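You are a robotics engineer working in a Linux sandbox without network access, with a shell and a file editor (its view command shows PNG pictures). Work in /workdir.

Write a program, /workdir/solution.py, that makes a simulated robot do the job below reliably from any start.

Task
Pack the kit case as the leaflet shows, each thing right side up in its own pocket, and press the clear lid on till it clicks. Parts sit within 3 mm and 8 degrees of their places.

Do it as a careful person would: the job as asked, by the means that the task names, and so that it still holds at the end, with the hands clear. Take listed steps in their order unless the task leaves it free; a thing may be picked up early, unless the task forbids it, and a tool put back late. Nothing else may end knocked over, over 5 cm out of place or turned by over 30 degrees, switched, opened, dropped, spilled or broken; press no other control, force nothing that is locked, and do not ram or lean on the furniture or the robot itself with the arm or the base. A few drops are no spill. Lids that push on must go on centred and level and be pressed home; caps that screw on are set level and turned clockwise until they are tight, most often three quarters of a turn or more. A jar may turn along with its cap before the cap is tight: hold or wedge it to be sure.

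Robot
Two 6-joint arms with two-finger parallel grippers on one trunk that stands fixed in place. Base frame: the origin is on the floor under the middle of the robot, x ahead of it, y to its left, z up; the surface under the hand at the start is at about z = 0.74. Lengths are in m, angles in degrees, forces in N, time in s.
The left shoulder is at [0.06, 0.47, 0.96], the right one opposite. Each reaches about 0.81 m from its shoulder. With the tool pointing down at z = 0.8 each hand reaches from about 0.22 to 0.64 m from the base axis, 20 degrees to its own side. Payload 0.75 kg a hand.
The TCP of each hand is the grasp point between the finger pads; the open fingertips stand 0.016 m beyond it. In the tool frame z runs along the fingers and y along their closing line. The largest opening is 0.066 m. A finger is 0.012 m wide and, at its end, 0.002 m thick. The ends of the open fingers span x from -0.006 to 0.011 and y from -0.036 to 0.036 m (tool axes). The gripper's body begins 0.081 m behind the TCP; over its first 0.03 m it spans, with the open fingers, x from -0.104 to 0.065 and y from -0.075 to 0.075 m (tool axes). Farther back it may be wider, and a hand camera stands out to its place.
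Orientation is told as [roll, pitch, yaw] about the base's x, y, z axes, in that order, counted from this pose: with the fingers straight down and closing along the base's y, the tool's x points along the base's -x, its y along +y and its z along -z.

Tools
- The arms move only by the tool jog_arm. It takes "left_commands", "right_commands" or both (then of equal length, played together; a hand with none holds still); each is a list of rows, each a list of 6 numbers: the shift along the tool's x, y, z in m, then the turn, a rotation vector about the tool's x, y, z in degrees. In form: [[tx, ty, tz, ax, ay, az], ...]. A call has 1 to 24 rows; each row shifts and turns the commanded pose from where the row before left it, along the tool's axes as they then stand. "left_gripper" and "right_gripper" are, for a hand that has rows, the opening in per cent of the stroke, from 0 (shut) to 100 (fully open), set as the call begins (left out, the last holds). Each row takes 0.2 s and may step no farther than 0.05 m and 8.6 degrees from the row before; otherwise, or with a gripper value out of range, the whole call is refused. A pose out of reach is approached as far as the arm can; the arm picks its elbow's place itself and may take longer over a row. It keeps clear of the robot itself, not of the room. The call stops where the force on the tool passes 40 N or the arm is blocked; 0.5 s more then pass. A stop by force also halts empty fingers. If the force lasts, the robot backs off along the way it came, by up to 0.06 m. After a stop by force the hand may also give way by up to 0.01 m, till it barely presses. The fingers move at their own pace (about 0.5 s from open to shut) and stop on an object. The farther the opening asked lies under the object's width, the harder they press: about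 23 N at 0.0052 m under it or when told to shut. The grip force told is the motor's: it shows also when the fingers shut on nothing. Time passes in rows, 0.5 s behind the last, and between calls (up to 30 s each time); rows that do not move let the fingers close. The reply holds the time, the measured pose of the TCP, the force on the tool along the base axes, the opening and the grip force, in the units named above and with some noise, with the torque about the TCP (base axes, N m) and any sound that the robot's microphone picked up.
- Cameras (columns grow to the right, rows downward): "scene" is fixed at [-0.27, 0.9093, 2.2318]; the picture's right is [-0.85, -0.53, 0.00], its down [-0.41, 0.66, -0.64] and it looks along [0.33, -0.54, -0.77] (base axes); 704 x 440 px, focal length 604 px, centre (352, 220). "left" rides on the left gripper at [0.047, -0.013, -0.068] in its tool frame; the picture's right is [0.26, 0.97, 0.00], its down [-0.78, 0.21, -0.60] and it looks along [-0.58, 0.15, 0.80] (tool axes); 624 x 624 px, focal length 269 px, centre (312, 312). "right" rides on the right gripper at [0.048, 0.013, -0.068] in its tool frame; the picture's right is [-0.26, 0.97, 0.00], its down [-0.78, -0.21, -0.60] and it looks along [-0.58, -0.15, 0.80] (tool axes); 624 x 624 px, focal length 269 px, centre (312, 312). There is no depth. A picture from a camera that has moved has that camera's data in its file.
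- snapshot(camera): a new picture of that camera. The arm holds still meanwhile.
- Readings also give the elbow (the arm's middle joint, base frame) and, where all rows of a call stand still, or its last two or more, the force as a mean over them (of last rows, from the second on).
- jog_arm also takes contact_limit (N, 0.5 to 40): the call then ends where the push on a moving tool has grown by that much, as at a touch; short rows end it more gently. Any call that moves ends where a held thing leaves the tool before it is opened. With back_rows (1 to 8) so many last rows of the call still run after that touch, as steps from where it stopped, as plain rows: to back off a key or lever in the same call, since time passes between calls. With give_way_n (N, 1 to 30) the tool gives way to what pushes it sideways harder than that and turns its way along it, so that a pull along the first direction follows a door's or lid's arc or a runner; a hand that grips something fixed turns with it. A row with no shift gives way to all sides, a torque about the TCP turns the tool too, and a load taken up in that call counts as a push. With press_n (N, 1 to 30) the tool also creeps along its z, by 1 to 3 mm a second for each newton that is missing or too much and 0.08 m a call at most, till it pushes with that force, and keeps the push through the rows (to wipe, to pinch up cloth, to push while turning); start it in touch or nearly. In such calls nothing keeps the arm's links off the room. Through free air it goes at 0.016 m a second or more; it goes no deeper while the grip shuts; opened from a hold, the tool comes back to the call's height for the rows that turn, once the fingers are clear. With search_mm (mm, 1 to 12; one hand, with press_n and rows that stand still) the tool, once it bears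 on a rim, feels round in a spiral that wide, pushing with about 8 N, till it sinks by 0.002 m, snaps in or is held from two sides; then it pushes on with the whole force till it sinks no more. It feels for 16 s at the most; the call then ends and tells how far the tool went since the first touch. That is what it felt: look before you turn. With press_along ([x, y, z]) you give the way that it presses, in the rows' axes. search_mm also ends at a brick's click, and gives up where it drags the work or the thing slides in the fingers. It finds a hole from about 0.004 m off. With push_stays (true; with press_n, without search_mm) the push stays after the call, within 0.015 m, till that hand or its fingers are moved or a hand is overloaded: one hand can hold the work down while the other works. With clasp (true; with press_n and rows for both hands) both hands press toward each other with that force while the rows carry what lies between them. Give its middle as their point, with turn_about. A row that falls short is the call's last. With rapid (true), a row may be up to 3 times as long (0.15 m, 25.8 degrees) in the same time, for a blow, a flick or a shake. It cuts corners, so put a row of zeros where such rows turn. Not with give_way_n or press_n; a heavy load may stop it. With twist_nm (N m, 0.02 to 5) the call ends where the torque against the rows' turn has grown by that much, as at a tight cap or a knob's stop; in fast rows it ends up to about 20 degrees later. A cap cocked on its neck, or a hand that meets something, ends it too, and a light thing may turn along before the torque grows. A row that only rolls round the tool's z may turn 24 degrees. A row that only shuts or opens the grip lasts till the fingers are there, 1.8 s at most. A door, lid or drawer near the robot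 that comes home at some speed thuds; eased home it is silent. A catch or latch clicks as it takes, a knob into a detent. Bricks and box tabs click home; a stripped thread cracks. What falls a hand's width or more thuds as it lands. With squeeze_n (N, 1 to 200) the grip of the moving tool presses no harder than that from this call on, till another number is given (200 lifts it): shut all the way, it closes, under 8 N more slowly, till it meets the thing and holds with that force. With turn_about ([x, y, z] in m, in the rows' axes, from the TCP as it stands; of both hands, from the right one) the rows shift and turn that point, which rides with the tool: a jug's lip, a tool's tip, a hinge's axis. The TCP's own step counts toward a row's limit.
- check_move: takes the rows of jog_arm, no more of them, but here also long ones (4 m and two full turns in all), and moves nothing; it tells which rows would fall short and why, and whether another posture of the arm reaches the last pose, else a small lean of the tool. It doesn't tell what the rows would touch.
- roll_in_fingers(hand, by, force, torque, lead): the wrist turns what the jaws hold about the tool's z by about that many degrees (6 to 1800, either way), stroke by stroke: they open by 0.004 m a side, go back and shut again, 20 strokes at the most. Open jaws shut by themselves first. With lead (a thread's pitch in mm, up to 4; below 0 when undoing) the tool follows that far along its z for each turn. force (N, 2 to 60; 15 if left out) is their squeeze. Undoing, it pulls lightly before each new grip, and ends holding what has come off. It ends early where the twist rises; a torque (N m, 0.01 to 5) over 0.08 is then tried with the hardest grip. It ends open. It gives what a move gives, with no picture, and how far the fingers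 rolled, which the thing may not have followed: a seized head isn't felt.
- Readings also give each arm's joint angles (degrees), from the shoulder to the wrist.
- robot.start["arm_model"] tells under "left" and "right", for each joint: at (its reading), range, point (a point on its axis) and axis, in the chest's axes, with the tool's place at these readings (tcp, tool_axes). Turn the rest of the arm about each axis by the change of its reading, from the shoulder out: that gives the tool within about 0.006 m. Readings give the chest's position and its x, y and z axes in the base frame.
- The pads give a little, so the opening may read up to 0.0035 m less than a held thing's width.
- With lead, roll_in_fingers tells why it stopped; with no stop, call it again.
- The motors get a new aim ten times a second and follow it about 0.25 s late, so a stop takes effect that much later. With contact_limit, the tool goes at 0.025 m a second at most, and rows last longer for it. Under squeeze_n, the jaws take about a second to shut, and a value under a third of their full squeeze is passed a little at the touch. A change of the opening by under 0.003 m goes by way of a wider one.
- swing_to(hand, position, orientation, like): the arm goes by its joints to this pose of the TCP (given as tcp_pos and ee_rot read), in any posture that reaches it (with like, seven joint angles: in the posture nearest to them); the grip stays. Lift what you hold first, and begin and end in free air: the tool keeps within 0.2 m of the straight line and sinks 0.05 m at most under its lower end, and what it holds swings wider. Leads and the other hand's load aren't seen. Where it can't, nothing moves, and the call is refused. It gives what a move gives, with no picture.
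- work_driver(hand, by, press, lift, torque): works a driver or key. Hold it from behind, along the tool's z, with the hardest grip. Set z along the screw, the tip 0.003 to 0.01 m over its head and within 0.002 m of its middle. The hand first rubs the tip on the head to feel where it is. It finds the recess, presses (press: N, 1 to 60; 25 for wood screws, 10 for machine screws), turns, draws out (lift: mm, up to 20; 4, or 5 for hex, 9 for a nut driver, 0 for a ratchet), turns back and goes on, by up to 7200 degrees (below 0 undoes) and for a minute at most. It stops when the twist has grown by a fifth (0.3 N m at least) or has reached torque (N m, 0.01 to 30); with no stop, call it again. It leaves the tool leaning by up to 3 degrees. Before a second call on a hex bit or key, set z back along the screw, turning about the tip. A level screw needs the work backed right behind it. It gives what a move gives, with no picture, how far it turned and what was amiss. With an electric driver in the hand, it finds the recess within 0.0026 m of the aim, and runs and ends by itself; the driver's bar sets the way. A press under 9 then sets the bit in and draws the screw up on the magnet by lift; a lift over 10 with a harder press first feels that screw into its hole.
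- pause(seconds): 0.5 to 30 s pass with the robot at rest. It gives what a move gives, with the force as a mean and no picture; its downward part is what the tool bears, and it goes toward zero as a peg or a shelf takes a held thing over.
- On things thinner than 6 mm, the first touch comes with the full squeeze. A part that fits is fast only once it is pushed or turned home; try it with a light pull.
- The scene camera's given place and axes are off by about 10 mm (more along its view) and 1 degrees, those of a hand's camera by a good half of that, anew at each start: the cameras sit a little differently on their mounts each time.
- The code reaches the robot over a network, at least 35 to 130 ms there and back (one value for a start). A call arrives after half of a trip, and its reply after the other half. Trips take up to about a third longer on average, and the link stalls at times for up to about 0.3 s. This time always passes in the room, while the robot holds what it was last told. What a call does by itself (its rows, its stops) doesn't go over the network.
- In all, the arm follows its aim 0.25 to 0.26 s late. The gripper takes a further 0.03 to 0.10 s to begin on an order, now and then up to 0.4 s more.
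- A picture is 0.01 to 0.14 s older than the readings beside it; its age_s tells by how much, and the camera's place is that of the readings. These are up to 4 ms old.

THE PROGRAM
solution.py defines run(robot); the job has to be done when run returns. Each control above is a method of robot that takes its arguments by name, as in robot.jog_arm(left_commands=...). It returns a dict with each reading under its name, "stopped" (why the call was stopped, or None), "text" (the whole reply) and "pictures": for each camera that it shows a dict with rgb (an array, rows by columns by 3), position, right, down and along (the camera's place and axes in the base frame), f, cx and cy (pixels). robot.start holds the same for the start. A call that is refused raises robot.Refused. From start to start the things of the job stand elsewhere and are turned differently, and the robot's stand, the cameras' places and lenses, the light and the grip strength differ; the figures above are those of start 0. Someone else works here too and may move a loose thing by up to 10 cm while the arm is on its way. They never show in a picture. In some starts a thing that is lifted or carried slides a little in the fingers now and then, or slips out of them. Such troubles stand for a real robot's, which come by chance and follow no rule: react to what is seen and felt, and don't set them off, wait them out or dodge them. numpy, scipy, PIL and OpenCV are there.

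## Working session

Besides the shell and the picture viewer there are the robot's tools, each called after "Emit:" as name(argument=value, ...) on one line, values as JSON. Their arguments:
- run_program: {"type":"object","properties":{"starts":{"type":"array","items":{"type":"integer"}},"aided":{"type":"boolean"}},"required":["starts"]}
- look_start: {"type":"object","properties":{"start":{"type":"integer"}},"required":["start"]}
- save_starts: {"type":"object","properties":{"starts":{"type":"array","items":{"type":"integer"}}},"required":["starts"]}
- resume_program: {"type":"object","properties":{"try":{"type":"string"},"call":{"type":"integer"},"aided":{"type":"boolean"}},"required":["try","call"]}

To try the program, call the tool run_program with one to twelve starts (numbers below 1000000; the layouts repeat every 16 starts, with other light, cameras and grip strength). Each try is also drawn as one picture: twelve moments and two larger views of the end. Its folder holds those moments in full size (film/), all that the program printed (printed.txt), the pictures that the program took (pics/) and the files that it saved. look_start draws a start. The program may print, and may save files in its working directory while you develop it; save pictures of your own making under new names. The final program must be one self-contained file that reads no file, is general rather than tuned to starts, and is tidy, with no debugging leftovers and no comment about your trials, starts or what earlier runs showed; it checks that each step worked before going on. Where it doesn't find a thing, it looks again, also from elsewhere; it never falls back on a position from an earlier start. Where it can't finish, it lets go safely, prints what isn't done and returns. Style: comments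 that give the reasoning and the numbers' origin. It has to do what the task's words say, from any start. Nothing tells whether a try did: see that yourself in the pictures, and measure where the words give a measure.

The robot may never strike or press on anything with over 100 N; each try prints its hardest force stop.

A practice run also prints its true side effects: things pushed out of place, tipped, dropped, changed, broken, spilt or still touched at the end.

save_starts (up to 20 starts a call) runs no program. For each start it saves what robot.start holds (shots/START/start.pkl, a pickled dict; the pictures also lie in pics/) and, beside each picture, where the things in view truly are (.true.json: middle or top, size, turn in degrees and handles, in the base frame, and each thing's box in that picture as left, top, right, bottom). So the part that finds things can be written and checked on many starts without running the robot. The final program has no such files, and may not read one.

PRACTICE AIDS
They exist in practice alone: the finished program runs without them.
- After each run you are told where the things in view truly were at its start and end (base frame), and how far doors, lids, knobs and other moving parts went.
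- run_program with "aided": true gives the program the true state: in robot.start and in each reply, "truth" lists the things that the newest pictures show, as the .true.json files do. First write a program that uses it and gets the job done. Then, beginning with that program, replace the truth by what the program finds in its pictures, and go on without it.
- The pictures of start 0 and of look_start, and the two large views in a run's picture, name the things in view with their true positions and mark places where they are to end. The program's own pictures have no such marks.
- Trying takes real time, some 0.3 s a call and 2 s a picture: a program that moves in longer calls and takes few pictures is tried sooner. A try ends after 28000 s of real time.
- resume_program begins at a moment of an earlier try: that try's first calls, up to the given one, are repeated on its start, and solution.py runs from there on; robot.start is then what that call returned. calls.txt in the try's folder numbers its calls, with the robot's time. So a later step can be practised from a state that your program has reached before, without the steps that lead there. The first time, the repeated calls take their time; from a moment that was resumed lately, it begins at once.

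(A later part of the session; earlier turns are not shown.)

```bash
cd /workdir; cat dev/src/60_scene.py
```

```text
# ---------------------------------------------------------------- what stands where

class Part:
    def __init__(self, kind, place):
        self.kind, self.place = kind, place

    @property
    def points(self):
        return carry(self.place, body_points(self.kind))

    @property
    def upright(self):
        return lean_of(self.place) < 12 * DEG

    @property
    def fallen(self):
        return not self.upright or self.place[2, 3] > TABLE + 5 * MM


def rim_bodies(place, sizes, width, low, high):
    """The four bars that run just inside the outline of a rectangle."""
    line = corners(sizes[0] - width, sizes[1] - width, 0)
    block = grid(*[np.array([-0.5, 0.5]) * width / MM] * 2, (low / MM, high / MM))
    return [carry(place, np.r_[a + block, b + block]) for a, b in zip(line, np.roll(line, 1, 0))]


def lid_bodies(lid, height=LID_HEIGHT):
    """The lid's box up to a height (the band alone hides anything), and its handle."""
    handle = [corners(LID.length, LID.width, z) for z in (LID_HEIGHT, LID.height)]
    return [carry(lid, np.r_[corners(*TRAY, 0), corners(*TRAY, height)]), carry(lid, np.vstack(handle))]


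class Terrain:
    """The height of whatever stands on the table, widened by ever larger margins."""
    MARGINS = np.array([0, 2, 4, 8, 16]) * MM

    def __init__(self, bodies, leaflet, strange):
        self.heights = np.full(MAP_SIZE[::-1], TABLE, np.float32)
        for points in sorted(bodies, key=lambda points: points[:, 2].max()):
            fill(self.heights, points, float(points[:, 2].max()))
        if leaflet is not None:
            ramp = np.zeros_like(self.heights)
            back = LEAFLET_SLOPE * np.sin(LEAFLET_LEAN)
            for start in np.arange(0, back, MAP_CELL):
                fill(ramp, carry(leaflet, corners(back - start, LEAFLET_WIDTH, 0, ((back + start) / 2, 0))),
                     TABLE + (start + MAP_CELL) / np.tan(LEAFLET_LEAN))
            self.heights = np.maximum(self.heights, ramp)
        self.maps = [cv2.dilate(self.heights, disc(margin)) for margin in self.MARGINS]
        # What is neither mat nor known is taken to be as tall as the tallest thing on the bench.
        self.wary = np.maximum(self.maps[-1], np.where(strange, TABLE + 0.075, 0))

    @staticmethod
    def _over(chart, points):
        cells = np.clip(to_cells(points) + 0.5, 0, np.array(MAP_SIZE) - 1).astype(int)
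        return (points[..., 2] - chart[cells[..., 1], cells[..., 0]]).min(-1)

    def headroom(self, points):
        """How far sets of points are above all things, with the widest margin."""
        return self._over(self.wary, points)

    def crowding(self, points):
        """A cost for sets of points that grows as they come near to things, till they touch."""
        costs = (np.inf, 6, 2, 0.6, 0.2)
        total = sum(np.where(self._over(chart, points) < 0.5 * MM, cost, 0) for chart, cost in zip(self.maps, costs))
        return total + 0.3 * (self.headroom(points) < 0)


class Scene:
    def __init__(self):
        self.case, self.lid, self.leaflet, self.loose = Case(), None, None, []
        self.closed = False                            # whether the lid has clicked home
        self.bare = np.zeros(MAP_SIZE[::-1], bool)     # where nothing but mat and known things was seen
        self.strange = np.zeros(MAP_SIZE[::-1], bool)  # where something large and unknown was seen
        self.ground = None                             # where a part may come to lie, as first seen

    def note(self, part):
        if part.kind is LID:
            self.lid = part
        else:
            self.loose.append(part)

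    def forget(self, part):
        if part.kind is LID:
            self.lid = None
        else:
            self.loose.remove(part)

    @property
    def next_kind(self):
        return next((pocket.kind for pocket in self.case.pockets if not pocket.filled), LID)

    def next_pocket(self, kind):
        """Of like pockets the farthest is filled first, so that the hand need not reach over the others."""
        return max((pocket for pocket in self.case.pockets if pocket.kind is kind),
                   key=lambda pocket: (not pocket.filled, reach_to(self.seat(pocket))))

    def seat(self, pocket):
        """Where the foot of a pocket's part belongs."""
        return self.case.place @ raised(pocket.place, -POCKET_DEPTH)

    def goal(self, kind):
        return raised(self.case.place, TRAY_RIM - FOAM_TOP) if kind is LID else self.seat(self.next_pocket(kind))

    def case_body(self):
        return carry(self.case.place, np.r_[corners(*TRAY, 0), corners(*TRAY, TABLE - FOAM_TOP)])

    def packed_bodies(self, skip=(), full=False):
        return [carry(self.seat(pocket), body_points(pocket.kind)).clip([-9, -9, FOAM_TOP], 9)
                for pocket in self.case.pockets if (pocket.filled or full) and pocket not in skip]

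    def bodies(self, skip=(), lid_height=BAND_HIGH):
        """All but the case itself and the parts to skip, as convex sets of points."""
        found = [part.points for part in self.loose if part not in skip] + self.packed_bodies(skip)
        if self.lid is not None:
            box, handle = lid_bodies(self.lid.place, lid_height)
            found += [box, handle] if self.lid not in skip else [box] * (lid_height == LID_HEIGHT and not self.lid.fallen)
        return found

    def terrain(self, skip=(), full=False):
        """As things stand, or with the case full."""
        bodies = self.bodies(skip, LID_HEIGHT) + [self.case_body()] + self.packed_bodies(full=full)
        return Terrain(bodies, self.leaflet, self.strange)

    def check_pocket(self, pocket, views):
        """Sees whether its part sits in a pocket; one that stands proud of it counts as loose.

        A seated part scores 0.6 or more, an empty pocket 0.35 at most.
        """
        kind, seat = pocket.kind, self.seat(pocket)
        shown = steep_views(views, [view.without(self.packed_bodies([pocket]), 1) for view in views], seat[:3, 3])
        if len(shown[0]) < 2:
            return
        yaw = DEG * (not kind.round)
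        seated = fit_part(kind, *shown, seat, [MM, MM, MM, DEG, DEG, yaw], (3, 2, 2), POCKET_DEPTH)
        proud = best_fit(kind, *shown, seat, [3 * MM, 3 * MM, 4 * MM, 8 * DEG, 8 * DEG, 2 * yaw], grid(0, 0, (4, 8, 12)), POCKET_DEPTH)
        scores = [fit.share * (likeness(kind, *shown, fit.place) or 0) for fit in (seated, proud)]
        pocket.filled, pocket.content = scores[0] > 0.42, inverse(self.case.place) @ seated.place
        if difference(seat, proud.place)[2] > 3 * MM and proud.closeness > seated.closeness + 0.1 and scores[1] > 0.35:
            pocket.filled = False
            self.loose.append(Part(kind, proud.place))
        if not pocket.filled or scores[0] < .55: note('   pocket', kind.name, pocket.filled, *scores, seated.closeness, proud.closeness, difference(seat, proud.place)[:3] / MM)  # dev

    def missing(self, kind):
        """How many of a kind are neither packed nor known to be somewhere."""
        if kind is LID:
            return int(self.lid is None)
        return (sum(pocket.kind is kind and not pocket.filled for pocket in self.case.pockets) + (kind is RING)
                - sum(part.kind is kind for part in self.loose))

    def take_stock(self, views, held=None):
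        """Finds the leaflet, the lid and all parts that stand on the table, but for one of the kind held."""
        self.loose, self.lid = [], None
        for pocket in self.case.pockets:
            if pocket.tried:
                self.check_pocket(pocket, views)
        masks = [view.without(self.bodies() + [self.case_body()], 2) for view in views]

        def explain(bodies):
            masks[:] = [view.without(bodies, 2, mask) for view, mask in zip(views, masks)]

        if self.leaflet is None:
            self.leaflet = search_leaflet(views, masks)
        if self.leaflet is not None:
            explain([leaflet_points(self.leaflet)])
        lid = held is not LID and search_lid(views, masks)
        if lid:
            self.lid = Part(LID, levelled(lid.place, TABLE))
            explain(lid_bodies(self.lid.place, BAND_HIGH))
        for kind in SEARCH_ORDER:
            if self.missing(kind) > (kind is held):
                parts = [Part(kind, place) for place in search_parts(kind, views, masks, self.missing(kind) - (kind is held))]
                self.loose += parts
                explain([part.points for part in parts])
        note('   stock', [(k.name, self.missing(k)) for k in SEARCH_ORDER + (LID,) if self.missing(k)])  # dev
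        mat, weight = mosaic(views, masks, [view.painted(MAT) for view in views], TABLE)
        known = np.zeros(MAP_SIZE[::-1], np.uint8)
        for points in self.bodies() + [self.case_body()]:
            fill(known, points, 1)
        known = cv2.dilate(known, disc(8 * MM)) > 0
        self.bare = known | ((mat > 0.4) & (weight > 0.01))
        self.strange = cv2.morphologyEx((~self.bare & (weight > 0.01)).astype(np.uint8), cv2.MORPH_OPEN, disc(12 * MM)) > 0
        if self.ground is None:
            self.ground = cv2.dilate(cv2.morphologyEx(self.bare.astype(np.uint8), cv2.MORPH_OPEN, disc(15 * MM)), disc(20 * MM))

    def traces(self, kind, view):
        """1 where a view shows a paint of that kind which no known thing accounts for, else 0."""
        case = self.case
        known = {DARK: rim_bodies(case.place, TRAY, 4 * MM, TABLE - FOAM_TOP, 0)
                 + [carry(case.place, pocket.outline()[:, :3]) for pocket in case.pockets]}
        for part in self.loose + [Part(pocket.kind, self.seat(pocket)) for pocket in case.pockets if pocket.filled]:
            known.setdefault(part.kind.paints, []).append(part.points)
        if self.lid is not None:
            known[DARK] += lid_bodies(self.lid.place)
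        if self.leaflet is not None:
            known[paint()] = [leaflet_points(self.leaflet)]
        image = view.painted(kind.paints)
        for paints, bodies in known.items():
            image *= np.maximum(view.without(bodies, 2), 1 - view.painted(paints))
        return image

    def free_spots(self, terrain, radius):
        """Places on a 3 cm grid with that much bare mat all round them."""
        room = cv2.distanceTransform((self.bare & (terrain.heights < TABLE + MM)).astype(np.uint8), cv2.DIST_L2, 5)
        step = int(0.03 / MAP_CELL)
        return [from_cells(column, row) for row, column in np.argwhere(room[::step, ::step] * MAP_CELL > radius) * step]
```

```bash
cd /workdir; cat dev/src/70_plan.py
```

```text
# ---------------------------------------------------------------- choosing a grasp
# Far places are reached only with the fingers leaning outward. A part keeps the lean that it was
# taken with, so one lean has to suit both ends; where none does, it is set down on the way.

PAD = np.array([3, 0, 10]) * MM  # the spot on the pads that is put on the part: 6 mm from the tips
TILTS = np.arange(-30, 56, 5) * DEG
HOVER = 0.05                     # over a grasp: high enough to see under the part that is held
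SPARE_AT_PICK, SPARE_AT_RELEASE = 14 * MM, 5 * MM  # opening beyond the part's width
LEAST_DEPTH = 4.5 * MM           # a foot that reads so deep is in its pocket, not on the lip
RELAY_COST = 3


def grip_height(kind):
    """Of PAD over the part's foot: near the top, as the lower half sinks into the pocket."""
    if kind is BALL:
        return kind.height / 2
    return kind.height - (11 * MM if kind is LID else 6 * MM + 0.35 * (kind.height - 22 * MM))


def sink_depth(grasps):
    """How deep a part can go into its pocket while the fingertips stay 1.5 mm over the foam."""
    tips = carry(grasps, np.array([(x, 0, FINGER[0, 0]) for x in FINGER[0, 1:3]]))[..., 2].min(-1)
    return np.minimum(tips - 1.5 * MM, POCKET_DEPTH - MM)


def span(kind, grasp):
    """The size of a part between the fingers."""
    return kind.sizes[np.abs(grasp[:3, 1]).argmax()]


def opening(kind, grasp, spare):
    return min(span(kind, grasp) + spare, FULL_GAP)


def ways_of(kind):
    """The ways to hold a part, each the tool's pose in its frame, and a cost for each."""
    shifts = [0.0] if kind.length < 0.06 or kind is LID else [0.0, -15 * MM]  # a long one may be taken nearer by
    tilt, shift = (a.ravel() for a in np.meshgrid(TILTS, shifts))
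    grasps = pose(np.outer(shift, [1, 0, 0]) + [0, 0, grip_height(kind)], hand_rotation(0 * tilt, tilt)) @ pose(-PAD)
    return grasps, (tilt / (45 * DEG)) ** 2 + (shift != 0) * 1.0


def turns_of(kind, rolls=(0,)):
    """The turns that leave a part as it is, each rolled about the grip, and a cost for each.

    The pads square up a part that they meet rolled, so it ends up in the fingers all the same.
    """
    heading, roll = (a.ravel() * DEG for a in np.meshgrid(np.arange(0, 360, 10 if kind.round else 180), rolls))
    grip = pose([0, 0, grip_height(kind)])
    rolled = grip @ pose(rotation=turn(np.outer(roll, [1, 0, 0]))) @ inverse(grip)
    return pose(rotation=about_z(heading)) @ rolled, np.abs(roll) / DEG * 0.7


def grasp_costs(arm, tools, terrain, gap, slack):
    """How awkward each of the tool poses is; infinite where out of reach or in something's way."""
    costs = np.full(tools.shape[:-2], np.inf)
    fine = tools[..., 2, 2] < -0.5  # leaning farther, the housing meets the table
    q = arm.joints_for(tools[fine])
    room = np.minimum(leeway(arm.side, q), leeway(arm.side, arm.joints_for(raised(tools[fine], HOVER)))) + slack
    fine[fine], q, room = room > 0, q[room > 0], room[room > 0]
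    # A hand that looks outward has its camera on the free side and its wrist far from any end.
    costs[fine] = (terrain.crowding(carry(tools[fine], gripper_points(gap))) + 3 / (1 + room / (2 * DEG)) ** 1.5
                   + 0.2 * q[:, 5] ** 2 + 0.5 * q[:, 3] ** 2 + (35 * DEG / q[:, 2]) ** 4)
    return costs


def best_turns(arms, terrain, kind, places, grasps, spare, slack=0.0, rolls=(0,)):
    """By arm and grasp, the least cost of that grasp at a place, and the turn that has it."""
    turns, turn_costs = turns_of(kind, rolls)
    tools = places @ turns @ grasps[:, None]
    costs = turn_costs + np.array([grasp_costs(arm, tools, terrain, opening(kind, grasps[0], spare), slack) for arm in arms])
    return costs.min(2), turns[costs.argmin(2)]


def picks(arms, terrain, part, grasps):
    rolls = (0,) if part.kind.round else (0, -8, 8, -16, 16)
    return best_turns(arms, terrain, part.kind, part.place, grasps, SPARE_AT_PICK, rolls=rolls)


def soon_hemmed_in(arms, scene, part):
    """Whether a part can be taken now, but hardly once the packed parts stand in the hand's way."""
    if reach_to(part.place) < 0.66:
        return False  # so near, the hand is free to stand upright
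    now, later = (picks(arms, scene.terrain([part], full), part, ways_of(part.kind)[0])[0].min() for full in (False, True))
    return later > now + 2 * RELAY_COST


class Move:
    """An arm takes a part at place @ take @ grasp and lets it go at goal @ leave @ grasp.

    spot is the goal where that is only a stop on the way; spare is how wide the fingers come down.
    """

    def __init__(self, cost, arm, grasp, take, leave, spot, spare=SPARE_AT_PICK):
        self.cost, self.arm, self.grasp = cost, arm, grasp
        self.take, self.leave, self.spot, self.spare = take, leave, spot, spare


def all_ways(kind):
    """Grasps on the middle of a part from all round: a set for each of its sizes that the fingers span."""
    around = about_y(np.arange(0, 360, 10) * DEG)
    around = np.r_[around, about_z(np.pi) @ around]
    across = [(kind.width, (0, 0, 0)), (kind.height, (90, 0, 0))] + [(kind.length, (0, 0, 90))] * (not kind.round)
    # 3 mm short of the middle, the fingertips clear the table even beside the thinnest part.
    return [pose([0, 0, kind.height / 2], turn(np.multiply(way, DEG)) @ around) @ pose(-PAD - [0, 0, 3 * MM])
            for size, way in across if size + SPARE_AT_PICK <= FULL_GAP]


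def plan_righting(arms, scene, part):
    """The first of the moves that stand a fallen part up again; else None.

    The hand leans from -40 to 55 degrees, so a move can turn a part by a quarter about the line
    that the fingers close on. Worth is what it still takes from a place to get the part upright.
    """
    kind, terrain, held = part.kind, scene.terrain([part]), isinstance(part, Hold)
    ways = ([inverse(part.grip)[None]] if held else []) + all_ways(kind)
    grasps = np.concatenate(ways)
    spots = scene.free_spots(terrain, (np.hypot(*TRAY) if kind is LID else kind.sizes.max()) / 2 + 25 * MM)
    spots = [spot for spot in spots if 0.25 < reach_to(pose([*spot, TABLE])) < 0.55]
    places = np.array([round_middle(kind, [*spot, TABLE + np.abs(stance[2]) @ kind.sizes / 2], about_z(yaw * DEG) @ stance)
                       for spot in spots[::len(spots) // 14 + 1] for stance in stances(kind) for yaw in range(0, 360, 45)])
    if not len(places):
        return None
    costs = np.array([[np.concatenate([grasp_costs(arm, place @ way, terrain, opening(kind, way[0], SPARE_AT_PICK), 0)
                                       for way in ways]) for arm in arms] for place in places])
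    costs += (grasps[:, :3, 2] @ places[:, 2, :3].T + 1).T[:, None]  # the less lean, the better
    worth = np.where(places[:, 2, 2] > 0.5, 0, np.inf)
    for _ in range(3):
        onward = (costs + worth[:, None, None]).min(0)
        worth = np.minimum(worth, (costs + onward).min((1, 2)) + 3 * RELAY_COST)
    ends = costs + worth[:, None, None]
    for spare in (SPARE_AT_PICK, SPARE_AT_PICK / 2):
        if held:
            start, turns = np.full(ends.shape[1:], np.inf), np.tile(np.eye(4), ends.shape[1:] + (1, 1))
            start[arms.index(part.arm), 0] = 0
        else:
            start, turns = (np.concatenate(column, 1) for column in
                            zip(*(best_turns(arms, terrain, kind, part.place, way, spare) for way in ways)))
        total = start + ends
        end, k, way = np.unravel_index(total.argmin(), total.shape)
        if np.isfinite(total.min()):
            note('   righting', spare / MM, start[k, way], costs[end, k, way], worth[end], 'to lean', lean_of(places[end]) / DEG, 'tilt', np.arcsin((places[end] @ grasps[way])[2, 0]) / DEG, 'span', span(kind, grasps[way]) / MM)  # dev
            return Move(total.min(), arms[k], grasps[way], turns[k, way], np.eye(4), places[end], spare)
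    return None


def plan_move(arms, scene, part, direct=True):
    """The best next move of a part, to its goal (if direct) or to a spot between; else None.

    The part stands somewhere, or is a Hold, whose arm and grasp are given.
    """
    if not part.upright:
        return plan_righting(arms, scene, part)
    kind, terrain, held = part.kind, scene.terrain([part]), isinstance(part, Hold)
    grasps, way_costs = ways_of(kind)
    if held:
        grasps, way_costs = np.r_[grasps, [inverse(part.grip)]], np.r_[way_costs, 0]

    def best(start, end, spot=None):
        total = start[0] + end[0] + way_costs
        k, way = np.unravel_index(total.argmin(), total.shape)
        return Move(total[k, way], arms[k], grasps[way], start[1][k, way], end[1][k, way], spot)

    short = (POCKET_DEPTH - sink_depth(grasps)) * (kind is not LID)
    costs, turns = best_turns(arms, terrain, kind, raised(scene.goal(kind), short)[:, None], grasps, SPARE_AT_RELEASE, held * DEG)
    costs[:, short > POCKET_DEPTH - LEAST_DEPTH] = np.inf
    # Setting a part in is the delicate end: the more the hand leans, the worse it sees and pushes.
    end = 1.3 * costs + (np.arccos(-grasps[:, 2, 2].clip(-1, 1)) / (22 * DEG)) ** 2, turns
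    if held:
        start = np.full(costs.shape, np.inf), turns
        start[0][arms.index(part.arm), -1] = 0
    else:
        start = picks(arms, terrain, part, grasps)
    move = best(start, end)
    move.cost += 0 if direct else np.inf
    least = (start[0] + way_costs).min() + (end[0] + way_costs).min() + RELAY_COST
    if move.cost > least + 1:
        # A part that is to wait there must leave its neighbours room to be taken.
        radius = (np.hypot(*TRAY) if kind is LID else kind.length) / 2 + (15 if kind is scene.next_kind else 40) * MM
        spots = sorted(scene.free_spots(terrain, radius),
                       key=lambda spot: max(np.linalg.norm(spot - SHOULDER[side][:2]) for side in SIDES))
        for spot in spots[:12] + spots[12:200:4]:
            for yaw in [0] if kind.round else np.arange(0, 180, 30) * DEG:
                place = level_pose(*spot, TABLE, yaw)
                between = best_turns(arms, terrain, kind, place, grasps, SPARE_AT_PICK)
                first = best(start, between, place)
                first.cost += best(between, end).cost + RELAY_COST
                if first.cost < move.cost:
                    move = first
            if move.cost < least + 2:
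                break
    return move if np.isfinite(move.cost) else None


# ---------------------------------------------------------------- the way through the air

def sweep(arm, start, end, speed=0.035):
    """Joint angles that change evenly from start to end, about speed metres and 7 degrees a row."""
    apart = np.linalg.norm(forward(arm.side, end)[:3, 3] - forward(arm.side, start)[:3, 3])
    count = int(max(np.abs(end - start).max() / (7 * DEG), apart / speed)) + 1
    return [start + (end - start) * k / count for k in range(1, count + 1)]


def route(arm, goal, terrain, points):
    """The lowest way to a tool pose that keeps points (tool axes) 15 mm above all things.

    Straight up, across, and straight down; where the leaflet juts into the sweep, or the height
    is out of reach, the arm draws in toward its shoulder on the way. If it can, it also stays
    above the tallest part, as one may have been moved into the way unseen.
    """
    def lifted(tool, level):
        tools = raised(tool, np.linspace(0, max(0, level - tool[2, 3]), 8))
        return tools[np.cumprod(leeway(arm.side, arm.joints_for(tools[1:])) > -2 * DEG).sum()]

    start, options = arm.tool, []
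    for extra in np.arange(0, 0.3, 0.01):
        level = min(start[2, 3], goal[2, 3]) + extra
        ends = [lifted(end, level) for end in (start, goal)]
        first, last = (arm.joints_for(end) for end in ends)
        for draw_in in (0, 0.05, 0.12):
            stops = [first, last]
            for share in (0.15, 0.85) if draw_in else ():
                middle = arm.true_pose(first + (last - first) * share)
                inward = (SHOULDER[arm.side] - middle[:3, 3]) * [1, 1, 0]
                middle = raised(pose(inward / np.linalg.norm(inward) * draw_in) @ middle, max(0, level - middle[2, 3]))
                stops.insert(-1, arm.joints_for(middle))
            checked = np.array([first] + [q for a, b in zip(stops, stops[1:]) for q in sweep(arm, a, b, 0.015)])
            room = leeway(arm.side, checked)
            if room.min() >= min(-3 * DEG, room[0]):
                swept = carry(arm.true_pose(checked), points)
                lack = max(15 * MM - terrain.headroom(swept).min(), 0)
                low = max(TABLE + VIAL.height + 10 * MM - swept[..., 2].min(), 0)
                options.append((round(lack + 0.1 * low, 4), extra + draw_in, lack, ends, stops))
        if any(option[0] == 0 for option in options):
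            break
    _, _, lack, ends, stops = min(options, key=lambda option: option[:2], default=(0, 0, np.inf, 0, 0))
    if lack > 15 * MM:
        raise Trouble(f"the {arm.side} arm has no clear way")
    up = arm.straight(ends[0]) if ends[0][2, 3] > start[2, 3] + MM else []
    down = arm.straight(goal, start=ends[1]) if ends[1][2, 3] > goal[2, 3] + MM else []
    return up + [q for a, b in zip(stops, stops[1:]) for q in sweep(arm, a, b)] + down
```

```bash
cd /workdir; cat dev/src/80_robot.py
```

```text
# ---------------------------------------------------------------- getting to know the scene

# Tool places (x, y, heading, tilt; degrees) for the left arm, mirrored for the right one. From
# SURVEY_HEIGHT their views overlap and cover all of the table that the arms reach.
SURVEY = ((0.58, 0.10, -55, 20), (0.56, 0.28, -65, -15), (0.58, 0.40, -55, -20), (0.54, 0.53, -10, -25),
          (0.38, 0.18, -15, -25), (0.43, 0.09, 30, -25), (0.38, 0.54, 10, -25), (0.39, 0.45, -20, -25))
SURVEY_HEIGHT = 0.94
FIRST_LOOKS = ((0.42, 0.12, -45, 0), (0.36, 0.02, -45, 0), (0.32, 0.08, -20, 10), (0.42, 0.2, -80, 5), (0.3, 0.2, -30, 10))
REST = (0.30, 0.52, 0, 0)
COARSE = (9, 7, 5, 4, 3, 2, 2)  # search widths (pixels) for an edge fit from a rough guess


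def mirrored(arm, place, height):
    x, y, heading, tilt = place
    sign = 1 if arm.side == "left" else -1
    return pose([x, sign * y, height], hand_rotation(sign * heading * DEG, tilt * DEG))


def calibration_postures(arm, case, view, count):
    """Postures far apart from one another that all show the case well, clear of things behind it."""
    draw, tries = np.random.default_rng(0).uniform, 3000
    centre = case.place[:3, 3]
    spots = np.c_[centre[:2] + draw(-0.25, 0.25, (tries, 2)), draw(0.87, 1.03, tries)]
    out = spots - SHOULDER[arm.side]
    headings = np.arctan2(out[:, 1], out[:, 0]) + draw(-110, 110, tries) * DEG
    rolls = turn(np.outer(draw(-25, 25, tries) * DEG, [1, 0, 0]))
    tools = pose(spots, hand_rotation(headings, draw(-30, 25, tries) * DEG) @ rolls)
    joints, cameras = arm.joints_for(tools), tools @ inverse(view.tool) @ view.camera
    local = carry(inverse(cameras), carry(case.place, case.outline()[::6, :3]))
    shown = sample(view.open, local[..., :2] / np.maximum(local[..., 2:], 0.004) * view.focal + view.centre) > 0
    body, far_edge = carry(tools, gripper_points(FULL_GAP)[::5]), carry(case.place, corners(*TRAY, 0))[:, 0].max()
    good = np.flatnonzero((leeway(arm.side, joints) > 8 * DEG) & (shown.mean(1) > 0.8)
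                          & (body[..., 2].min(1) > TABLE + 0.11) & (body[..., 0].max(1) < far_edge + 0.05))
    sight = cameras[good, :3, 3] - centre
    good = good[np.argsort((sight ** 2).sum(1) / sight[:, 2])[:max(60, len(good) // 2)]]  # near and steep
    chosen = [arm.joints]
    for _ in range(min(count, len(good))):
        apart = np.linalg.norm((joints[good, None] - np.array(chosen)) * [3, 2, 2, 2, 2, 1], axis=2).min(1)
        chosen.append(joints[good[apart.argmax()]])
    return chosen[1:]


def moving_points(arm):
    """Points on the gripper and under its load, in tool axes."""
    if arm.hold is None:
        return gripper_points(FULL_GAP)
    return np.vstack([gripper_points(arm.hold.span), arm.hold.extent])


class Bench:
    """Both arms, and what they know of the table. One arm works while the other rests aside."""

    def __init__(self, robot):
        self.arms = {side: Arm(robot, side) for side in SIDES}
        self.scene = Scene()
        self.working = None
        self.last_place = np.array([0.45, 0])          # where a part was last reached for or held
        self.draw = np.random.default_rng(1).uniform  # so that no two searches look from the same places

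    @property
    def hold(self):
        return self.arms["left"].hold or self.arms["right"].hold

    def travel(self, arm, goal):
        """Takes the arm and what it holds to a tool pose, over all things. Empty fingers open wide."""
        if self.working is not arm:
            self.rest()
        self.working = arm
        arm.follow(route(arm, goal, self.scene.terrain(), moving_points(arm)), None if arm.hold else FULL_GAP)
        if np.linalg.norm(arm.tool[:3, 3] - goal[:3, 3]) > 25 * MM:
            raise Trouble(f"the {arm.side} arm did not get to its place")

    def rest(self):
        if self.working is not None:
            self.travel(self.working, mirrored(self.working, REST, 1.02))
            self.working = None

    def calibrate(self):
        """Shows each arm the case from many postures, then the table; returns views of the table."""
        case, calibration, views = self.scene.case, Calibration(self.arms), []
        case.place = None
        for arm in self.arms.values():
            arm.errors = np.zeros(18)

        def swing(arm, q):
            arm.follow(sweep(arm, arm.joints, q))

        def sight(arm):
            view = look(arm)
            fit = None if case.place is None else case.fit(view, case.place, ROUGH_CASE, COARSE)
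            if fit is None or fit.share < 0.6 or fit.hits < 80:
                fit = case.search(view)
            if fit is not None:
                case.place = fit.place if case.place is None else case.place
                calibration.add(view, fit)
                calibration.solve(case)
                view.update()
                return view

        for arm in self.arms.values():
            swing(arm, arm.joints_for(mirrored(arm, REST, 1.02)))
        for arm in self.arms.values():
            for place in FIRST_LOOKS:
                swing(arm, arm.joints_for(mirrored(arm, place, 1.0)))
                view = sight(arm)
                if view:
                    break
            else:
                raise Trouble(f"the {arm.side} hand does not find the case")
            own, postures = [view], calibration_postures(arm, case, view, 10)
            while postures:
                swing(arm, postures.pop(np.argmin([np.abs(q - arm.joints).max() for q in postures])))
                own.append(sight(arm))
            own = [view for view in own if view]
            around = carry(case.place, rectangle(0.33, 0.24, TABLE - FOAM_TOP, 5 * MM)[:, :3])
            pixels = [view.project(around)[None] for view in own]
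            arm.mat_colour = np.median(np.vstack([sample(view.rgb, at)[sample(view.open, at) > 0]
                                                  for view, at in zip(own, pixels)]), 0)
            views += own[::3]
            for place in SURVEY:
                swing(arm, arm.joints_for(mirrored(arm, place, SURVEY_HEIGHT)))
                views.append(look(arm))
                fit = case.fit(views[-1], case.place, ROUGH_CASE / 5, (4, 3, 2, 2))
                if fit.hits > 150 and fit.share > 0.6:
                    calibration.add(views[-1], fit)
            calibration.solve(case)
            swing(arm, arm.joints_for(mirrored(arm, REST, 1.02)))
        for view in views:
            view.update()
        return views

    def can_look_from(self, arm, tools, terrain):
        return (leeway(arm.side, arm.joints_for(tools)) > 0) & (terrain.headroom(carry(tools, moving_points(arm))) > 10 * MM)

    def survey(self):
        """Looks over the whole table anew, from all the places that are clear."""
        views, terrain = [], self.scene.terrain()
        for arm in sorted(self.arms.values(), key=lambda arm: arm is not self.working):
            for place in SURVEY:
                height = SURVEY_HEIGHT + 0.06 * bool(arm.hold and arm.hold.kind is LID)
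                tools = np.array([mirrored(arm, place + self.draw(-1, 1, 4) * [0.015, 0.015, 10, 0], height) for _ in range(8)])
                for tool in tools[self.can_look_from(arm, tools, terrain)][:1]:
                    self.travel(arm, tool)
                    view = look(arm)
                    view.open = view.without(arm.hold.hides(view) if arm.hold else [], 4)
                    views.append(view)
        self.find_case(views)
        self.scene.take_stock(views, self.hold and self.hold.kind)
        for kind in SEARCH_ORDER + (LID,):
            if self.hold is None and kind is not RING and self.scene.missing(kind) > 0:
                self.hunt(kind, views)

    def hunt(self, kind, views):
        """Has a close look at whatever may be a part of that kind that does not stand on the table."""
        scene = self.scene

        def traces(views):
            return [scene.traces(kind, view) for view in views]

        rows, columns = np.indices(scene.ground.shape)
        away = np.hypot(*(np.array([columns, rows]).T - to_cells(self.last_place)).T) * MAP_CELL
        for lead in leads(kind, views, traces(views), scene.ground / (1 + (away / 0.25) ** 2), 4):
            near = self.look_round(lead) if scene.missing(kind) > 0 else []
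            around = np.zeros_like(scene.ground)
            fill(around, lead + circle(0.035, 0)[:, :3], 1)
            for closer in leads(kind, near, traces(near), around, 1) if len(near) > 1 else []:
                place = search_fallen(kind, near, traces(near), closer - [0, 0, (LID.height - HANDLE.height) / 2 * (kind is LID)])
                if place is not None:
                    scene.note(Part(kind, place))

    def look_round(self, point):
        """Close views of a point from as many sides as the nearer arm can reach."""
        arm = self.arms["left" if point[1] > 0 else "right"]
        views, terrain, count = [], self.scene.terrain(), 8000
        tools = pose(rotation=hand_rotation(self.draw(-180, 180, count) * DEG, self.draw(-30, 35, count) * DEG))
        cameras = tools @ arm.read_mount
        eyes = point + np.c_[self.draw(-0.11, 0.11, (count, 2)), self.draw(0.14, 0.18, count)]
        tools[:, :3, 3] = eyes - cameras[:, :3, 3]
        rays = ((point - eyes)[:, None] @ cameras[:, :3, :3])[:, 0]
        across, down = (rays[:, :2] / rays[:, 2:]).T
        # The fingers hide the picture's lower half, and the picture ends 1.16 focal lengths from its middle.
        good = np.flatnonzero((np.abs(across) < 0.6) & (down < -0.4) & (down > -0.8) & (rays[:, 2] > 0))
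        good = good[self.can_look_from(arm, tools[good], terrain)]
        for azimuth in np.arange(4) * 90 * DEG if len(good) else []:
            wanted = point + [0.09 * np.cos(azimuth), 0.09 * np.sin(azimuth), 0.15]
            turning = np.abs(arm.joints_for(tools[good]) - arm.joints).max(1)
            self.travel(arm, tools[good[(np.linalg.norm(eyes[good] - wanted, axis=1) + 0.01 * turning).argmin()]])
            views.append(look(arm))
        return views

    def find_case(self, views):
        case = self.scene.case
        outline = case.outline()

        def fit_at(place):
            case.place = levelled(place, FOAM_TOP)
            masks = [view.without(self.scene.packed_bodies(), 2) for view in views]
            return Fit(views, masks, lambda eye: outline, case.place, ON_TABLE, (5, 3, 2, 2))

        fit = fit_at(case.place)
        note('find_case', fit.hits, fit.share)  # dev
        if fit.share < 0.5:
            guesses = [found.place for found in map(case.search, views) if found]
            fit = max([fit] + [fit_at(guess) for guess in guesses], key=lambda fit: fit.hits)
            note('find_case again', len(guesses), fit.hits, fit.share)  # dev
        case.place = levelled(fit.place, FOAM_TOP)
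```

```bash
cd /workdir; cat dev/src/90_job.py
```

```text
# ---------------------------------------------------------------- a part in the fingers

class Hold:
    """A part in an arm's fingers; grip is its pose in the tool's frame."""

    def __init__(self, arm, part, grip):
        self.arm, self.kind, self.upright, self.grip = arm, part.kind, part.upright, grip
        self.span = span(part.kind, inverse(grip))
        self.seated_grip = grip  # as it was when the part last came to rest in the fingers
        self.bad = False         # whether this grasp has failed to set the part in

    @property
    def place(self):
        return self.arm.tool @ self.grip

    @property
    def firm(self):
        """Whether the fingers stand as far apart as the part is wide; the pads give 1.5 mm."""
        return abs(self.arm.gap + 1.5 * MM - self.span) < 4 * MM

    @property
    def sizes(self):
        return np.r_[TRAY, LID_HEIGHT] if self.kind is LID else self.kind.sizes

    @property
    def extent(self):
        """Points all through the box that it fills, in tool axes."""
        steps = [np.linspace(0, size, int(size / 0.02) + 2) / MM for size in self.sizes]
        return carry(self.grip, grid(*steps) - self.sizes * [0.5, 0.5, 0])

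    def hides(self, view):
        place = view.tool @ self.grip
        if self.kind is LID:
            return lid_bodies(place)[1:] + rim_bodies(place, TRAY, LID_WALL, BAND_LOW, BAND_HIGH)
        return [carry(place, body_points(self.kind))]

    def tool_at(self, place):
        return place @ inverse(self.grip)

    def measure(self, view, sunk=0.0):
        """Sees how the part lies in the fingers. It settles by 0.3 mm; if more, it has slid along the pads."""
        if not self.firm:
            raise Trouble(f"the {self.kind.name} has slipped out")
        if not self.upright:
            return  # it is only being set down, and will be looked at there
        kind, shown, expected = self.kind, ([view], [view.open]), view.tool @ self.seated_grip
        yaw = 0.3 * DEG * (not kind.round)
        fit = fit_part(kind, *shown, expected, [0.3 * MM, 0.3 * MM, 0.3 * MM, 0.2 * DEG, 0.4 * DEG, yaw], (2, 2), sunk)
        slid = best_fit(kind, *shown, expected, [3 * MM, 0.5 * MM, 3 * MM, 0.3 * DEG, 4 * DEG, yaw],
                        grid((-3, 0, 3), 0, (-6, -3, 0, 3)), sunk)
        a, b = difference(expected, fit.place), difference(expected, slid.place)  # dev
        note('   hand', view.index, fit.seen, fit.closeness, np.r_[a[:3] / MM, a[4] / DEG], '|', slid.closeness, np.r_[b[:3] / MM, b[4] / DEG], 'gap', self.arm.gap / MM)  # dev
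        if slid.closeness > fit.closeness + 0.2:
            note('   SLID')  # dev
            fit, self.seated_grip = slid, inverse(view.tool) @ slid.place
        self.grip = inverse(view.tool) @ fit.place

    def line_up(self, mouth):
        """Sets the wrist so that the shoulder alone, sinking, takes the foot through the mouth.

        The wrist's short lever places the part to 0.5 mm; shoulder and elbow come to rest 1 to
        3 mm off. On an arc of one joint it does not matter where that joint comes to rest.
        """
        arm = self.arm
        joints = [1, 3, 4] if self.kind.round else [1, 3, 4, 5]
        levers = np.array([0, 0, 0, 0.17, 0.2, self.sizes[0] / 2])
        for _ in range(3):
            q = arm.joints

            def miss(values):
                q[joints] = values
                return difference(mouth, arm.true_pose(q) @ self.grip)[[0, 1, 2, 5]][:len(joints)] / MM

            q[joints] = least_squares(miss, q[joints], method="lm").x
            change = np.clip(q - arm.joints, -4 * DEG, 4 * DEG)
            note('   line', (change * levers / MM)[3:], (self.place[2, 3] - mouth[2, 3]) / MM)  # dev
            off = np.abs(change) * levers
            if np.linalg.norm(off) < 0.7 * MM:
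                break
            arm.follow([arm.joints + change * (off > 0.2 * MM)])

    def sink(self, drop):
        """Lowers the foot by the shoulder alone."""
        arm = self.arm
        change = np.eye(6)[1] * drop / np.linalg.norm((self.place[:3, 3] - SHOULDER[arm.side])[:2])
        arm.follow([arm.joints + change * share for share in (0.4, 0.7, 1)], free=False)

    def bear(self, aim, lead, radius=0.0):
        """The shoulder leans on the foot while the wrist takes it over the aim, or once round it.

        lead is how far the foot would sink if free; blocked, each millimetre pushes with 0.8 N.
        """
        arm, q = self.arm, self.arm.joints
        if arm.command is None:
            arm.anchor()
        middle, width = arm.dead_band(q)
        _, axes, points = chain(arm.side, q)
        slopes = np.cross(axes, self.place[:3, 3] - points)
        angles = np.arange(11) * 45 * DEG
        around = np.c_[np.cos(angles), np.sin(angles), 0 * angles] * np.c_[[0.7] + [1] * 8 + [0.5, 0]]
        off = np.r_[(aim - self.place)[:2, 3], 0 if self.kind.round else difference(self.place, aim)[5]]
        wrist = np.linalg.solve(np.c_[slopes[3:, :2], axes[3:, 2]].T, (off + (radius * around if radius else np.zeros((3, 3)))).T).T
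        commands = np.tile(backward(arm.side, arm.command), (len(wrist), 1))
        commands[:, 1] = q[1] + middle[1] + width[1] - lead / slopes[1, 2]
        ways = np.sign(np.diff(wrist, axis=0, prepend=0) if radius else wrist) * [1, 1, 0]
        ways[-1] = 0
        commands[:, 3:] = q[3:] + middle[3:] + wrist + ways * width[3:]
        arm.send(commands)


# ---------------------------------------------------------------- the job

class Packer(Bench):
    def sight(self, part, views):
        """Corrects a loose part's place from close views of it, and makes sure of its top."""
        kind, axes = part.kind, part.place[:3, :3]
        masks = [view.without([] if part.fallen else self.scene.bodies([part]), 2) for view in views]
        lean = 3 * DEG * (lean_of(part.place) > DEG)
        doubt = np.r_[ON_TABLE[:3] @ np.abs(axes), [lean, lean, ON_TABLE[5]] @ np.abs(axes) * [1, 1, not kind.round]]
        fit = best_fit(kind, views, masks, part.place, doubt, grid(*[(-4, 0, 4)] * 2, 0) @ axes)
        top = likeness(kind, views, [view.open for view in views], fit.place)
        d = difference(part.place, fit.place)  # dev
        note('   sight', views[-1].index, fit.hits, fit.share, top, d[:3] / MM, d[3:] / DEG)  # dev
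        if fit.share < 0.45 or (top is not None and top < 0.3 and part.upright):
            raise Trouble(f"the {kind.name} is not as it was")
        part.place = fit.place

    def take(self, move, part):
        arm, kind, self.last_place = move.arm, part.kind, part.place[:2, 3]

        def wanted():
            return part.place @ move.take @ move.grasp

        self.travel(arm, raised(wanted(), part.points[:, 2].max() - carry(wanted(), [PAD])[0, 2] + 22 * MM))
        views = [look(arm)]
        self.sight(part, views)
        for _ in range(2):
            arm.reach(wanted(), 2 * MM, opening(kind, move.grasp, move.spare))
            views.append(look(arm))
            self.sight(part, views)
            off = (arm.tool - wanted())[:3, 3]
            if abs(off[2]) < 1.5 * MM and np.linalg.norm(off) < 3 * MM:
                break
        arm.set_gap(0)
        # Closing squares the part up between the pads, but leaves its place along them.
        view = look(arm)
        guess = view.tool @ small_move(difference(view.tool, wanted()) * [1, 0, 1, 0, 1, 0]) @ inverse(move.grasp)
        doubt = [MM, MM, 0.3 * MM, 0.5 * DEG, 0.3 * DEG, DEG * (not kind.round)]
        fit = best_fit(kind, [view], [view.open], guess, doubt, grid((-2, 0, 2), 0, 0))
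        d = difference(guess, fit.place)  # dev
        note('   off', off[:3] / MM, 'held', view.index, fit.seen, fit.closeness, d[:3] / MM, d[3:] / DEG, 'gap', arm.gap / MM)  # dev
        hold = Hold(arm, part, inverse(view.tool) @ fit.place)
        if not hold.firm:
            raise Trouble(f"the fingers did not get the {kind.name}")
        arm.hold = hold
        self.scene.forget(part)

    def bring(self, hold, place):
        self.travel(hold.arm, hold.tool_at(place))
        view = look(hold.arm)
        hold.measure(view)
        return view

    def let_go(self, hold, spare):
        hold.arm.set_gap(min(hold.span + spare, FULL_GAP))
        hold.arm.hold = None
        hold.arm.go(raised(hold.arm.tool, HOVER))

    def set_down(self, hold, place):
        arm, kind = hold.arm, hold.kind
        view = self.bring(hold, raised(place, 0.025))
        if hold.upright:
            around = carry(place, rectangle(*hold.sizes[:2] + 10 * MM, 0, 3 * MM)[:, :3])
            mat = view.pick(view.painted(MAT), around, view.without(hold.hides(view), 3))
            note('   spot', view.index, len(mat), mat.mean())  # dev
            if len(mat) > 10 and mat.mean() < 0.25:
                raise Trouble(f"the spot for the {kind.name} is not free")

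        def off():
            return middle_of(kind, hold.place) - middle_of(kind, place)

        arm.go(hold.tool_at(raised(place, -MM)), 0.008, free=False)
        for _ in range(2):
            if off()[2] > 1.5 * MM:
                arm.go(raised(arm.tool, -2 * MM - off()[2]), free=False)
        note('   down', off() / MM, difference(place, hold.place)[3:] / DEG)  # dev
        if off()[2] > 6 * MM:
            raise Trouble(f"something is under the {kind.name}")
        arm.relax()
        turned = about_z(turn_vector((hold.place @ inverse(place))[:3, :3])[2]) @ place[:3, :3]
        self.scene.note(Part(kind, round_middle(kind, middle_of(kind, place) + off() * [1, 1, 0], turned)))
        self.let_go(hold, SPARE_AT_PICK)

    def sight_case(self, views, hold=None):
        """The case's pose as close views show it."""
        case, through_lid = self.scene.case, bool(hold) and hold.kind is LID
        own = case.outline()

        def outline(eye):
            """Under the lid no pocket is open, but the packed parts show through it."""
            parts = [(pocket.content, part_outline(pocket.kind, carry(inverse(pocket.content), [eye])[0]))
                     for pocket in case.pockets if through_lid]
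            return np.vstack([own] + [moved(place, edges[edges[:, 2] > POCKET_DEPTH]) for place, edges in parts])

        hidden = [] if through_lid else self.scene.bodies()
        masks = [view.without(hidden + (hold.hides(view) if hold else []), 3) for view in views]
        doubt = [3 * MM, 3 * MM, MM, 0.3 * DEG, 0.3 * DEG, DEG]
        fit = Fit(views, masks, outline, case.place, doubt, COARSE)
        if fit.share < 0.45:  # it may have been nudged
            fit = max([fit] + [Fit(views, masks, outline, case.place @ pose(shift), doubt, COARSE)
                               for shift in grid(*[(-6, 0, 6)] * 2, 0)], key=lambda fit: fit.hits)
        d = difference(case.place, fit.place)  # dev
        note('   case', views[-1].index, fit.hits, fit.share, d[:3] / MM, d[3:] / DEG)  # dev
        if fit.share < 0.33:
            raise Trouble("the case is not where it was")
        case.place = levelled(fit.place, FOAM_TOP)
        return fit.place

    def enter(self, hold, in_case):
        """Brings the foot well into a mouth, given in the case's frame; returns the mouth as last seen.

        The bevels guide a foot in from 2 mm off under a push of 5 to 10 N. On the lip a foot reads
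        up to 3 mm deep, as the foam and the arm give.
        """
        arm, kind = hold.arm, hold.kind
        views = [self.bring(hold, raised(self.scene.case.place @ in_case, 0.04))]
        mouth = self.sight_case(views, hold) @ in_case

        def depth():
            return -difference(mouth, hold.place)[2]

        for attempt, shift in enumerate([(0, 0), (0, 0), (2, 0), (-2, 0), (0, 2), (0, -2)]):
            for _ in range(3):
                off = difference(raised(mouth, 5 * MM), hold.place)
                if abs(off[2]) > 2.5 * MM or np.linalg.norm(off[:2]) > 3 * MM:
                    arm.go(hold.tool_at(raised(mouth, 5 * MM)))
            views = views[:attempt == 0] + [look(arm)]
            hold.measure(views[-1])
            if lean_of(inverse(mouth) @ hold.place) > 3 * DEG:  # it has turned in the fingers
                arm.go(hold.tool_at(raised(mouth, 5 * MM)))
            mouth = self.sight_case(views, hold) @ in_case
            aim = mouth @ pose(grid(*shift, 0)[0])
            inside = np.clip(sink_depth(inverse(hold.grip)) - MM, LEAST_DEPTH, 6 * MM)
            hold.line_up(aim)
            hold.sink(4 * MM - depth())
            note('   sink', difference(mouth, hold.place)[:3] / MM, arm.reply[arm.side + '_force'], 'inside', inside / MM)  # dev
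            stage = -1  # dev
            for lead, radius in ((6, 0), (7, 0), (6, 1.5), (13, 0)):
                if depth() < inside:
                    hold.bear(aim, lead * MM, radius * MM)
                    stage += 1  # dev
                    note('   bear', stage, difference(mouth, hold.place)[:3] / MM, arm.reply[arm.side + '_force'])  # dev
            if depth() >= inside:
                arm.relax()
                hold.measure(look(arm), depth() + MM)
                note('   ATTEMPT', kind.name, attempt, stage, depth() / MM)  # dev
                if depth() >= inside - 1.5 * MM:
                    return mouth
        hold.bad = True
        raise Trouble(f"the {kind.name} does not go in")

    def insert(self, hold, leave, pocket):
        arm, kind = hold.arm, hold.kind
        pocket.tried = True
        mouth = self.enter(hold, pocket.place @ leave)
        deepest = sink_depth(inverse(hold.grip))
        if difference(mouth, hold.place)[2] > 2 * MM - deepest:
            arm.go(hold.tool_at(raised(mouth, -deepest)), 0.004, free=False)
        note('   deep', difference(mouth, hold.place)[:3] / MM, deepest / MM)  # dev
        pocket.filled = True
        self.let_go(hold, SPARE_AT_RELEASE)
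        view = look(arm)
        seat = self.sight_case([view]) @ raised(pocket.place, -POCKET_DEPTH)
        shown = [view], [view.without(self.scene.bodies([pocket]), 2)]
        fit = fit_part(kind, *shown, seat, [1.5 * MM, 1.5 * MM, 0.5 * MM, 0.5 * DEG, 0.5 * DEG, 2 * DEG * (not kind.round)],
                       (4, 3, 2, 2), POCKET_DEPTH)
        d = difference(seat, fit.place)  # dev
        note('   check', view.index, fit.seen, fit.share, fit.closeness, d[:3] / MM, d[3:] / DEG)  # dev
        if fit.share < 0.5 or np.linalg.norm(difference(seat, fit.place)[:3]) > 2.5 * MM:
            raise Trouble(f"the {kind.name} does not seem to sit in its pocket")

    def put_lid_on(self, hold, leave):
        """Sets the lid round the foam and presses till it clicks, which takes 8 to 15 N."""
        arm = hold.arm
        arm.sounds = ""
        mouth = self.enter(hold, leave)
        for force in (8, 13, 18, 25):
            if "snap" not in arm.sounds:
                arm.command = None
                arm.call(arm.robot.jog_arm, **{arm.side + "_commands": [[0] * 6] * 10}, press_n=force,
                         press_along=(-arm.tool[2, :3]).tolist())
                note('   press', force, difference(mouth, hold.place) / np.repeat([MM, DEG], 3), arm.reply[arm.side + '_force'], arm.sounds)  # dev
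        if "snap" not in arm.sounds:
            hold.bad = True
            raise Trouble("the lid does not click")
        arm.relax()
        self.scene.closed = True
        self.scene.note(Part(LID, self.scene.goal(LID)))
        self.let_go(hold, SPARE_AT_PICK)
        look(arm)  # dev

    def back_off(self):
        """Lifts the working hand clear. It keeps a part that it holds well, and lets go of all else."""
        arm = self.working
        if arm is not None:
            arm.relax()
            if arm.hold:
                self.last_place = arm.tool[:2, 3]
            if not (arm.hold and arm.hold.firm):
                arm.hold = None
                arm.set_gap(min(arm.gap + 10 * MM, FULL_GAP))
            arm.go(raised(arm.tool, 0.04))

    def choose(self):
        """The part to take next, and how: the leaflet's next, unless another has to be moved first."""
        scene, arms = self.scene, list(self.arms.values())
        kind = scene.next_kind
        for part in scene.loose:
            if part.fallen or (part.kind not in (kind, RING) and soon_hemmed_in(arms, scene, part)):
                move = plan_move(arms, scene, part, direct=part.kind is kind)
                if move:
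                    return move, part
        parts = [part for part in scene.loose + [scene.lid] if part and part.kind is kind]
        plans = [(move, part) for part in parts for move in [plan_move(arms, scene, part)] if move]
        if plans:
            return min(plans, key=lambda plan: plan[0].cost)
        for part in parts:
            for other in sorted(scene.loose, key=lambda other: np.linalg.norm((other.place - part.place)[:2, 3]))[:3]:
                move = other.kind not in (kind, RING) and plan_move(arms, scene, other, direct=False)
                if move and np.isfinite(picks(arms, scene.terrain([part, other]), part, ways_of(kind)[0])[0].min()):
                    return move, other
        raise Trouble(f"no {kind.name} is in {'reach' if parts else 'sight'}")

    def advance(self):
        """Does the next step of the leaflet, or takes a part a stage nearer to its place."""
        scene = self.scene
        if self.hold is None:
            move, part = self.choose()
            note(part.kind.name, move.arm.side, 'tilt', round(np.arcsin((part.place @ move.take @ move.grasp)[2, 0]) / DEG), 'lean', round(lean_of(part.place) / DEG), 'cost', move.cost, 'relay' * (move.spot is not None), part.place[:2, 3] / MM, 't', max(a.reply['time'] for a in self.arms.values()))  # dev
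            self.take(move, part)
        hold = self.hold
        move = plan_move(list(self.arms.values()), scene, hold, direct=hold.kind is scene.next_kind and not hold.bad)
        if move is None:
            raise Trouble(f"there is no place in reach for the {hold.kind.name}")
        note('   move', move.cost, move.spot is not None and move.spot[:2, 3] / MM, 'J', move.arm.joints_for(hold.tool_at((scene.goal(hold.kind) if move.spot is None else move.spot) @ move.leave)) / DEG)  # dev
        if move.spot is not None:
            self.set_down(hold, move.spot @ move.leave)
        elif hold.kind is LID:
            self.put_lid_on(hold, move.leave)
        else:
            self.insert(hold, move.leave, scene.next_pocket(hold.kind))
            if scene.next_kind is LID:
                self.survey()  # all must be right before the lid locks it in

    def pack(self):
        """Works through the leaflet; after any trouble it takes stock and goes on from what it finds."""
        for last in (False, False, True):
            try:
                self.scene.take_stock(self.calibrate())
                break
            except Trouble as trouble:
                note('TROUBLE', trouble)  # dev
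                if last:
                    raise
        note('found', len(self.scene.loose), self.scene.lid is not None, self.scene.leaflet is not None)  # dev
        moves, troubles, unsure = Counter(), Counter(), False
        while not self.scene.closed:
            step = sum(pocket.filled for pocket in self.scene.case.pockets)
            moves[step] += 1
            try:
                if unsure:
                    self.back_off()
                    self.survey()
                    unsure = False
                self.advance()
            except Trouble as trouble:
                note('TROUBLE', trouble)  # dev
                dump()  # dev
                troubles[step] += 1
                unsure = True
                if troubles[step] > 6:
                    raise
            if moves[step] > 20:
                raise Trouble("the work does not get on")
```

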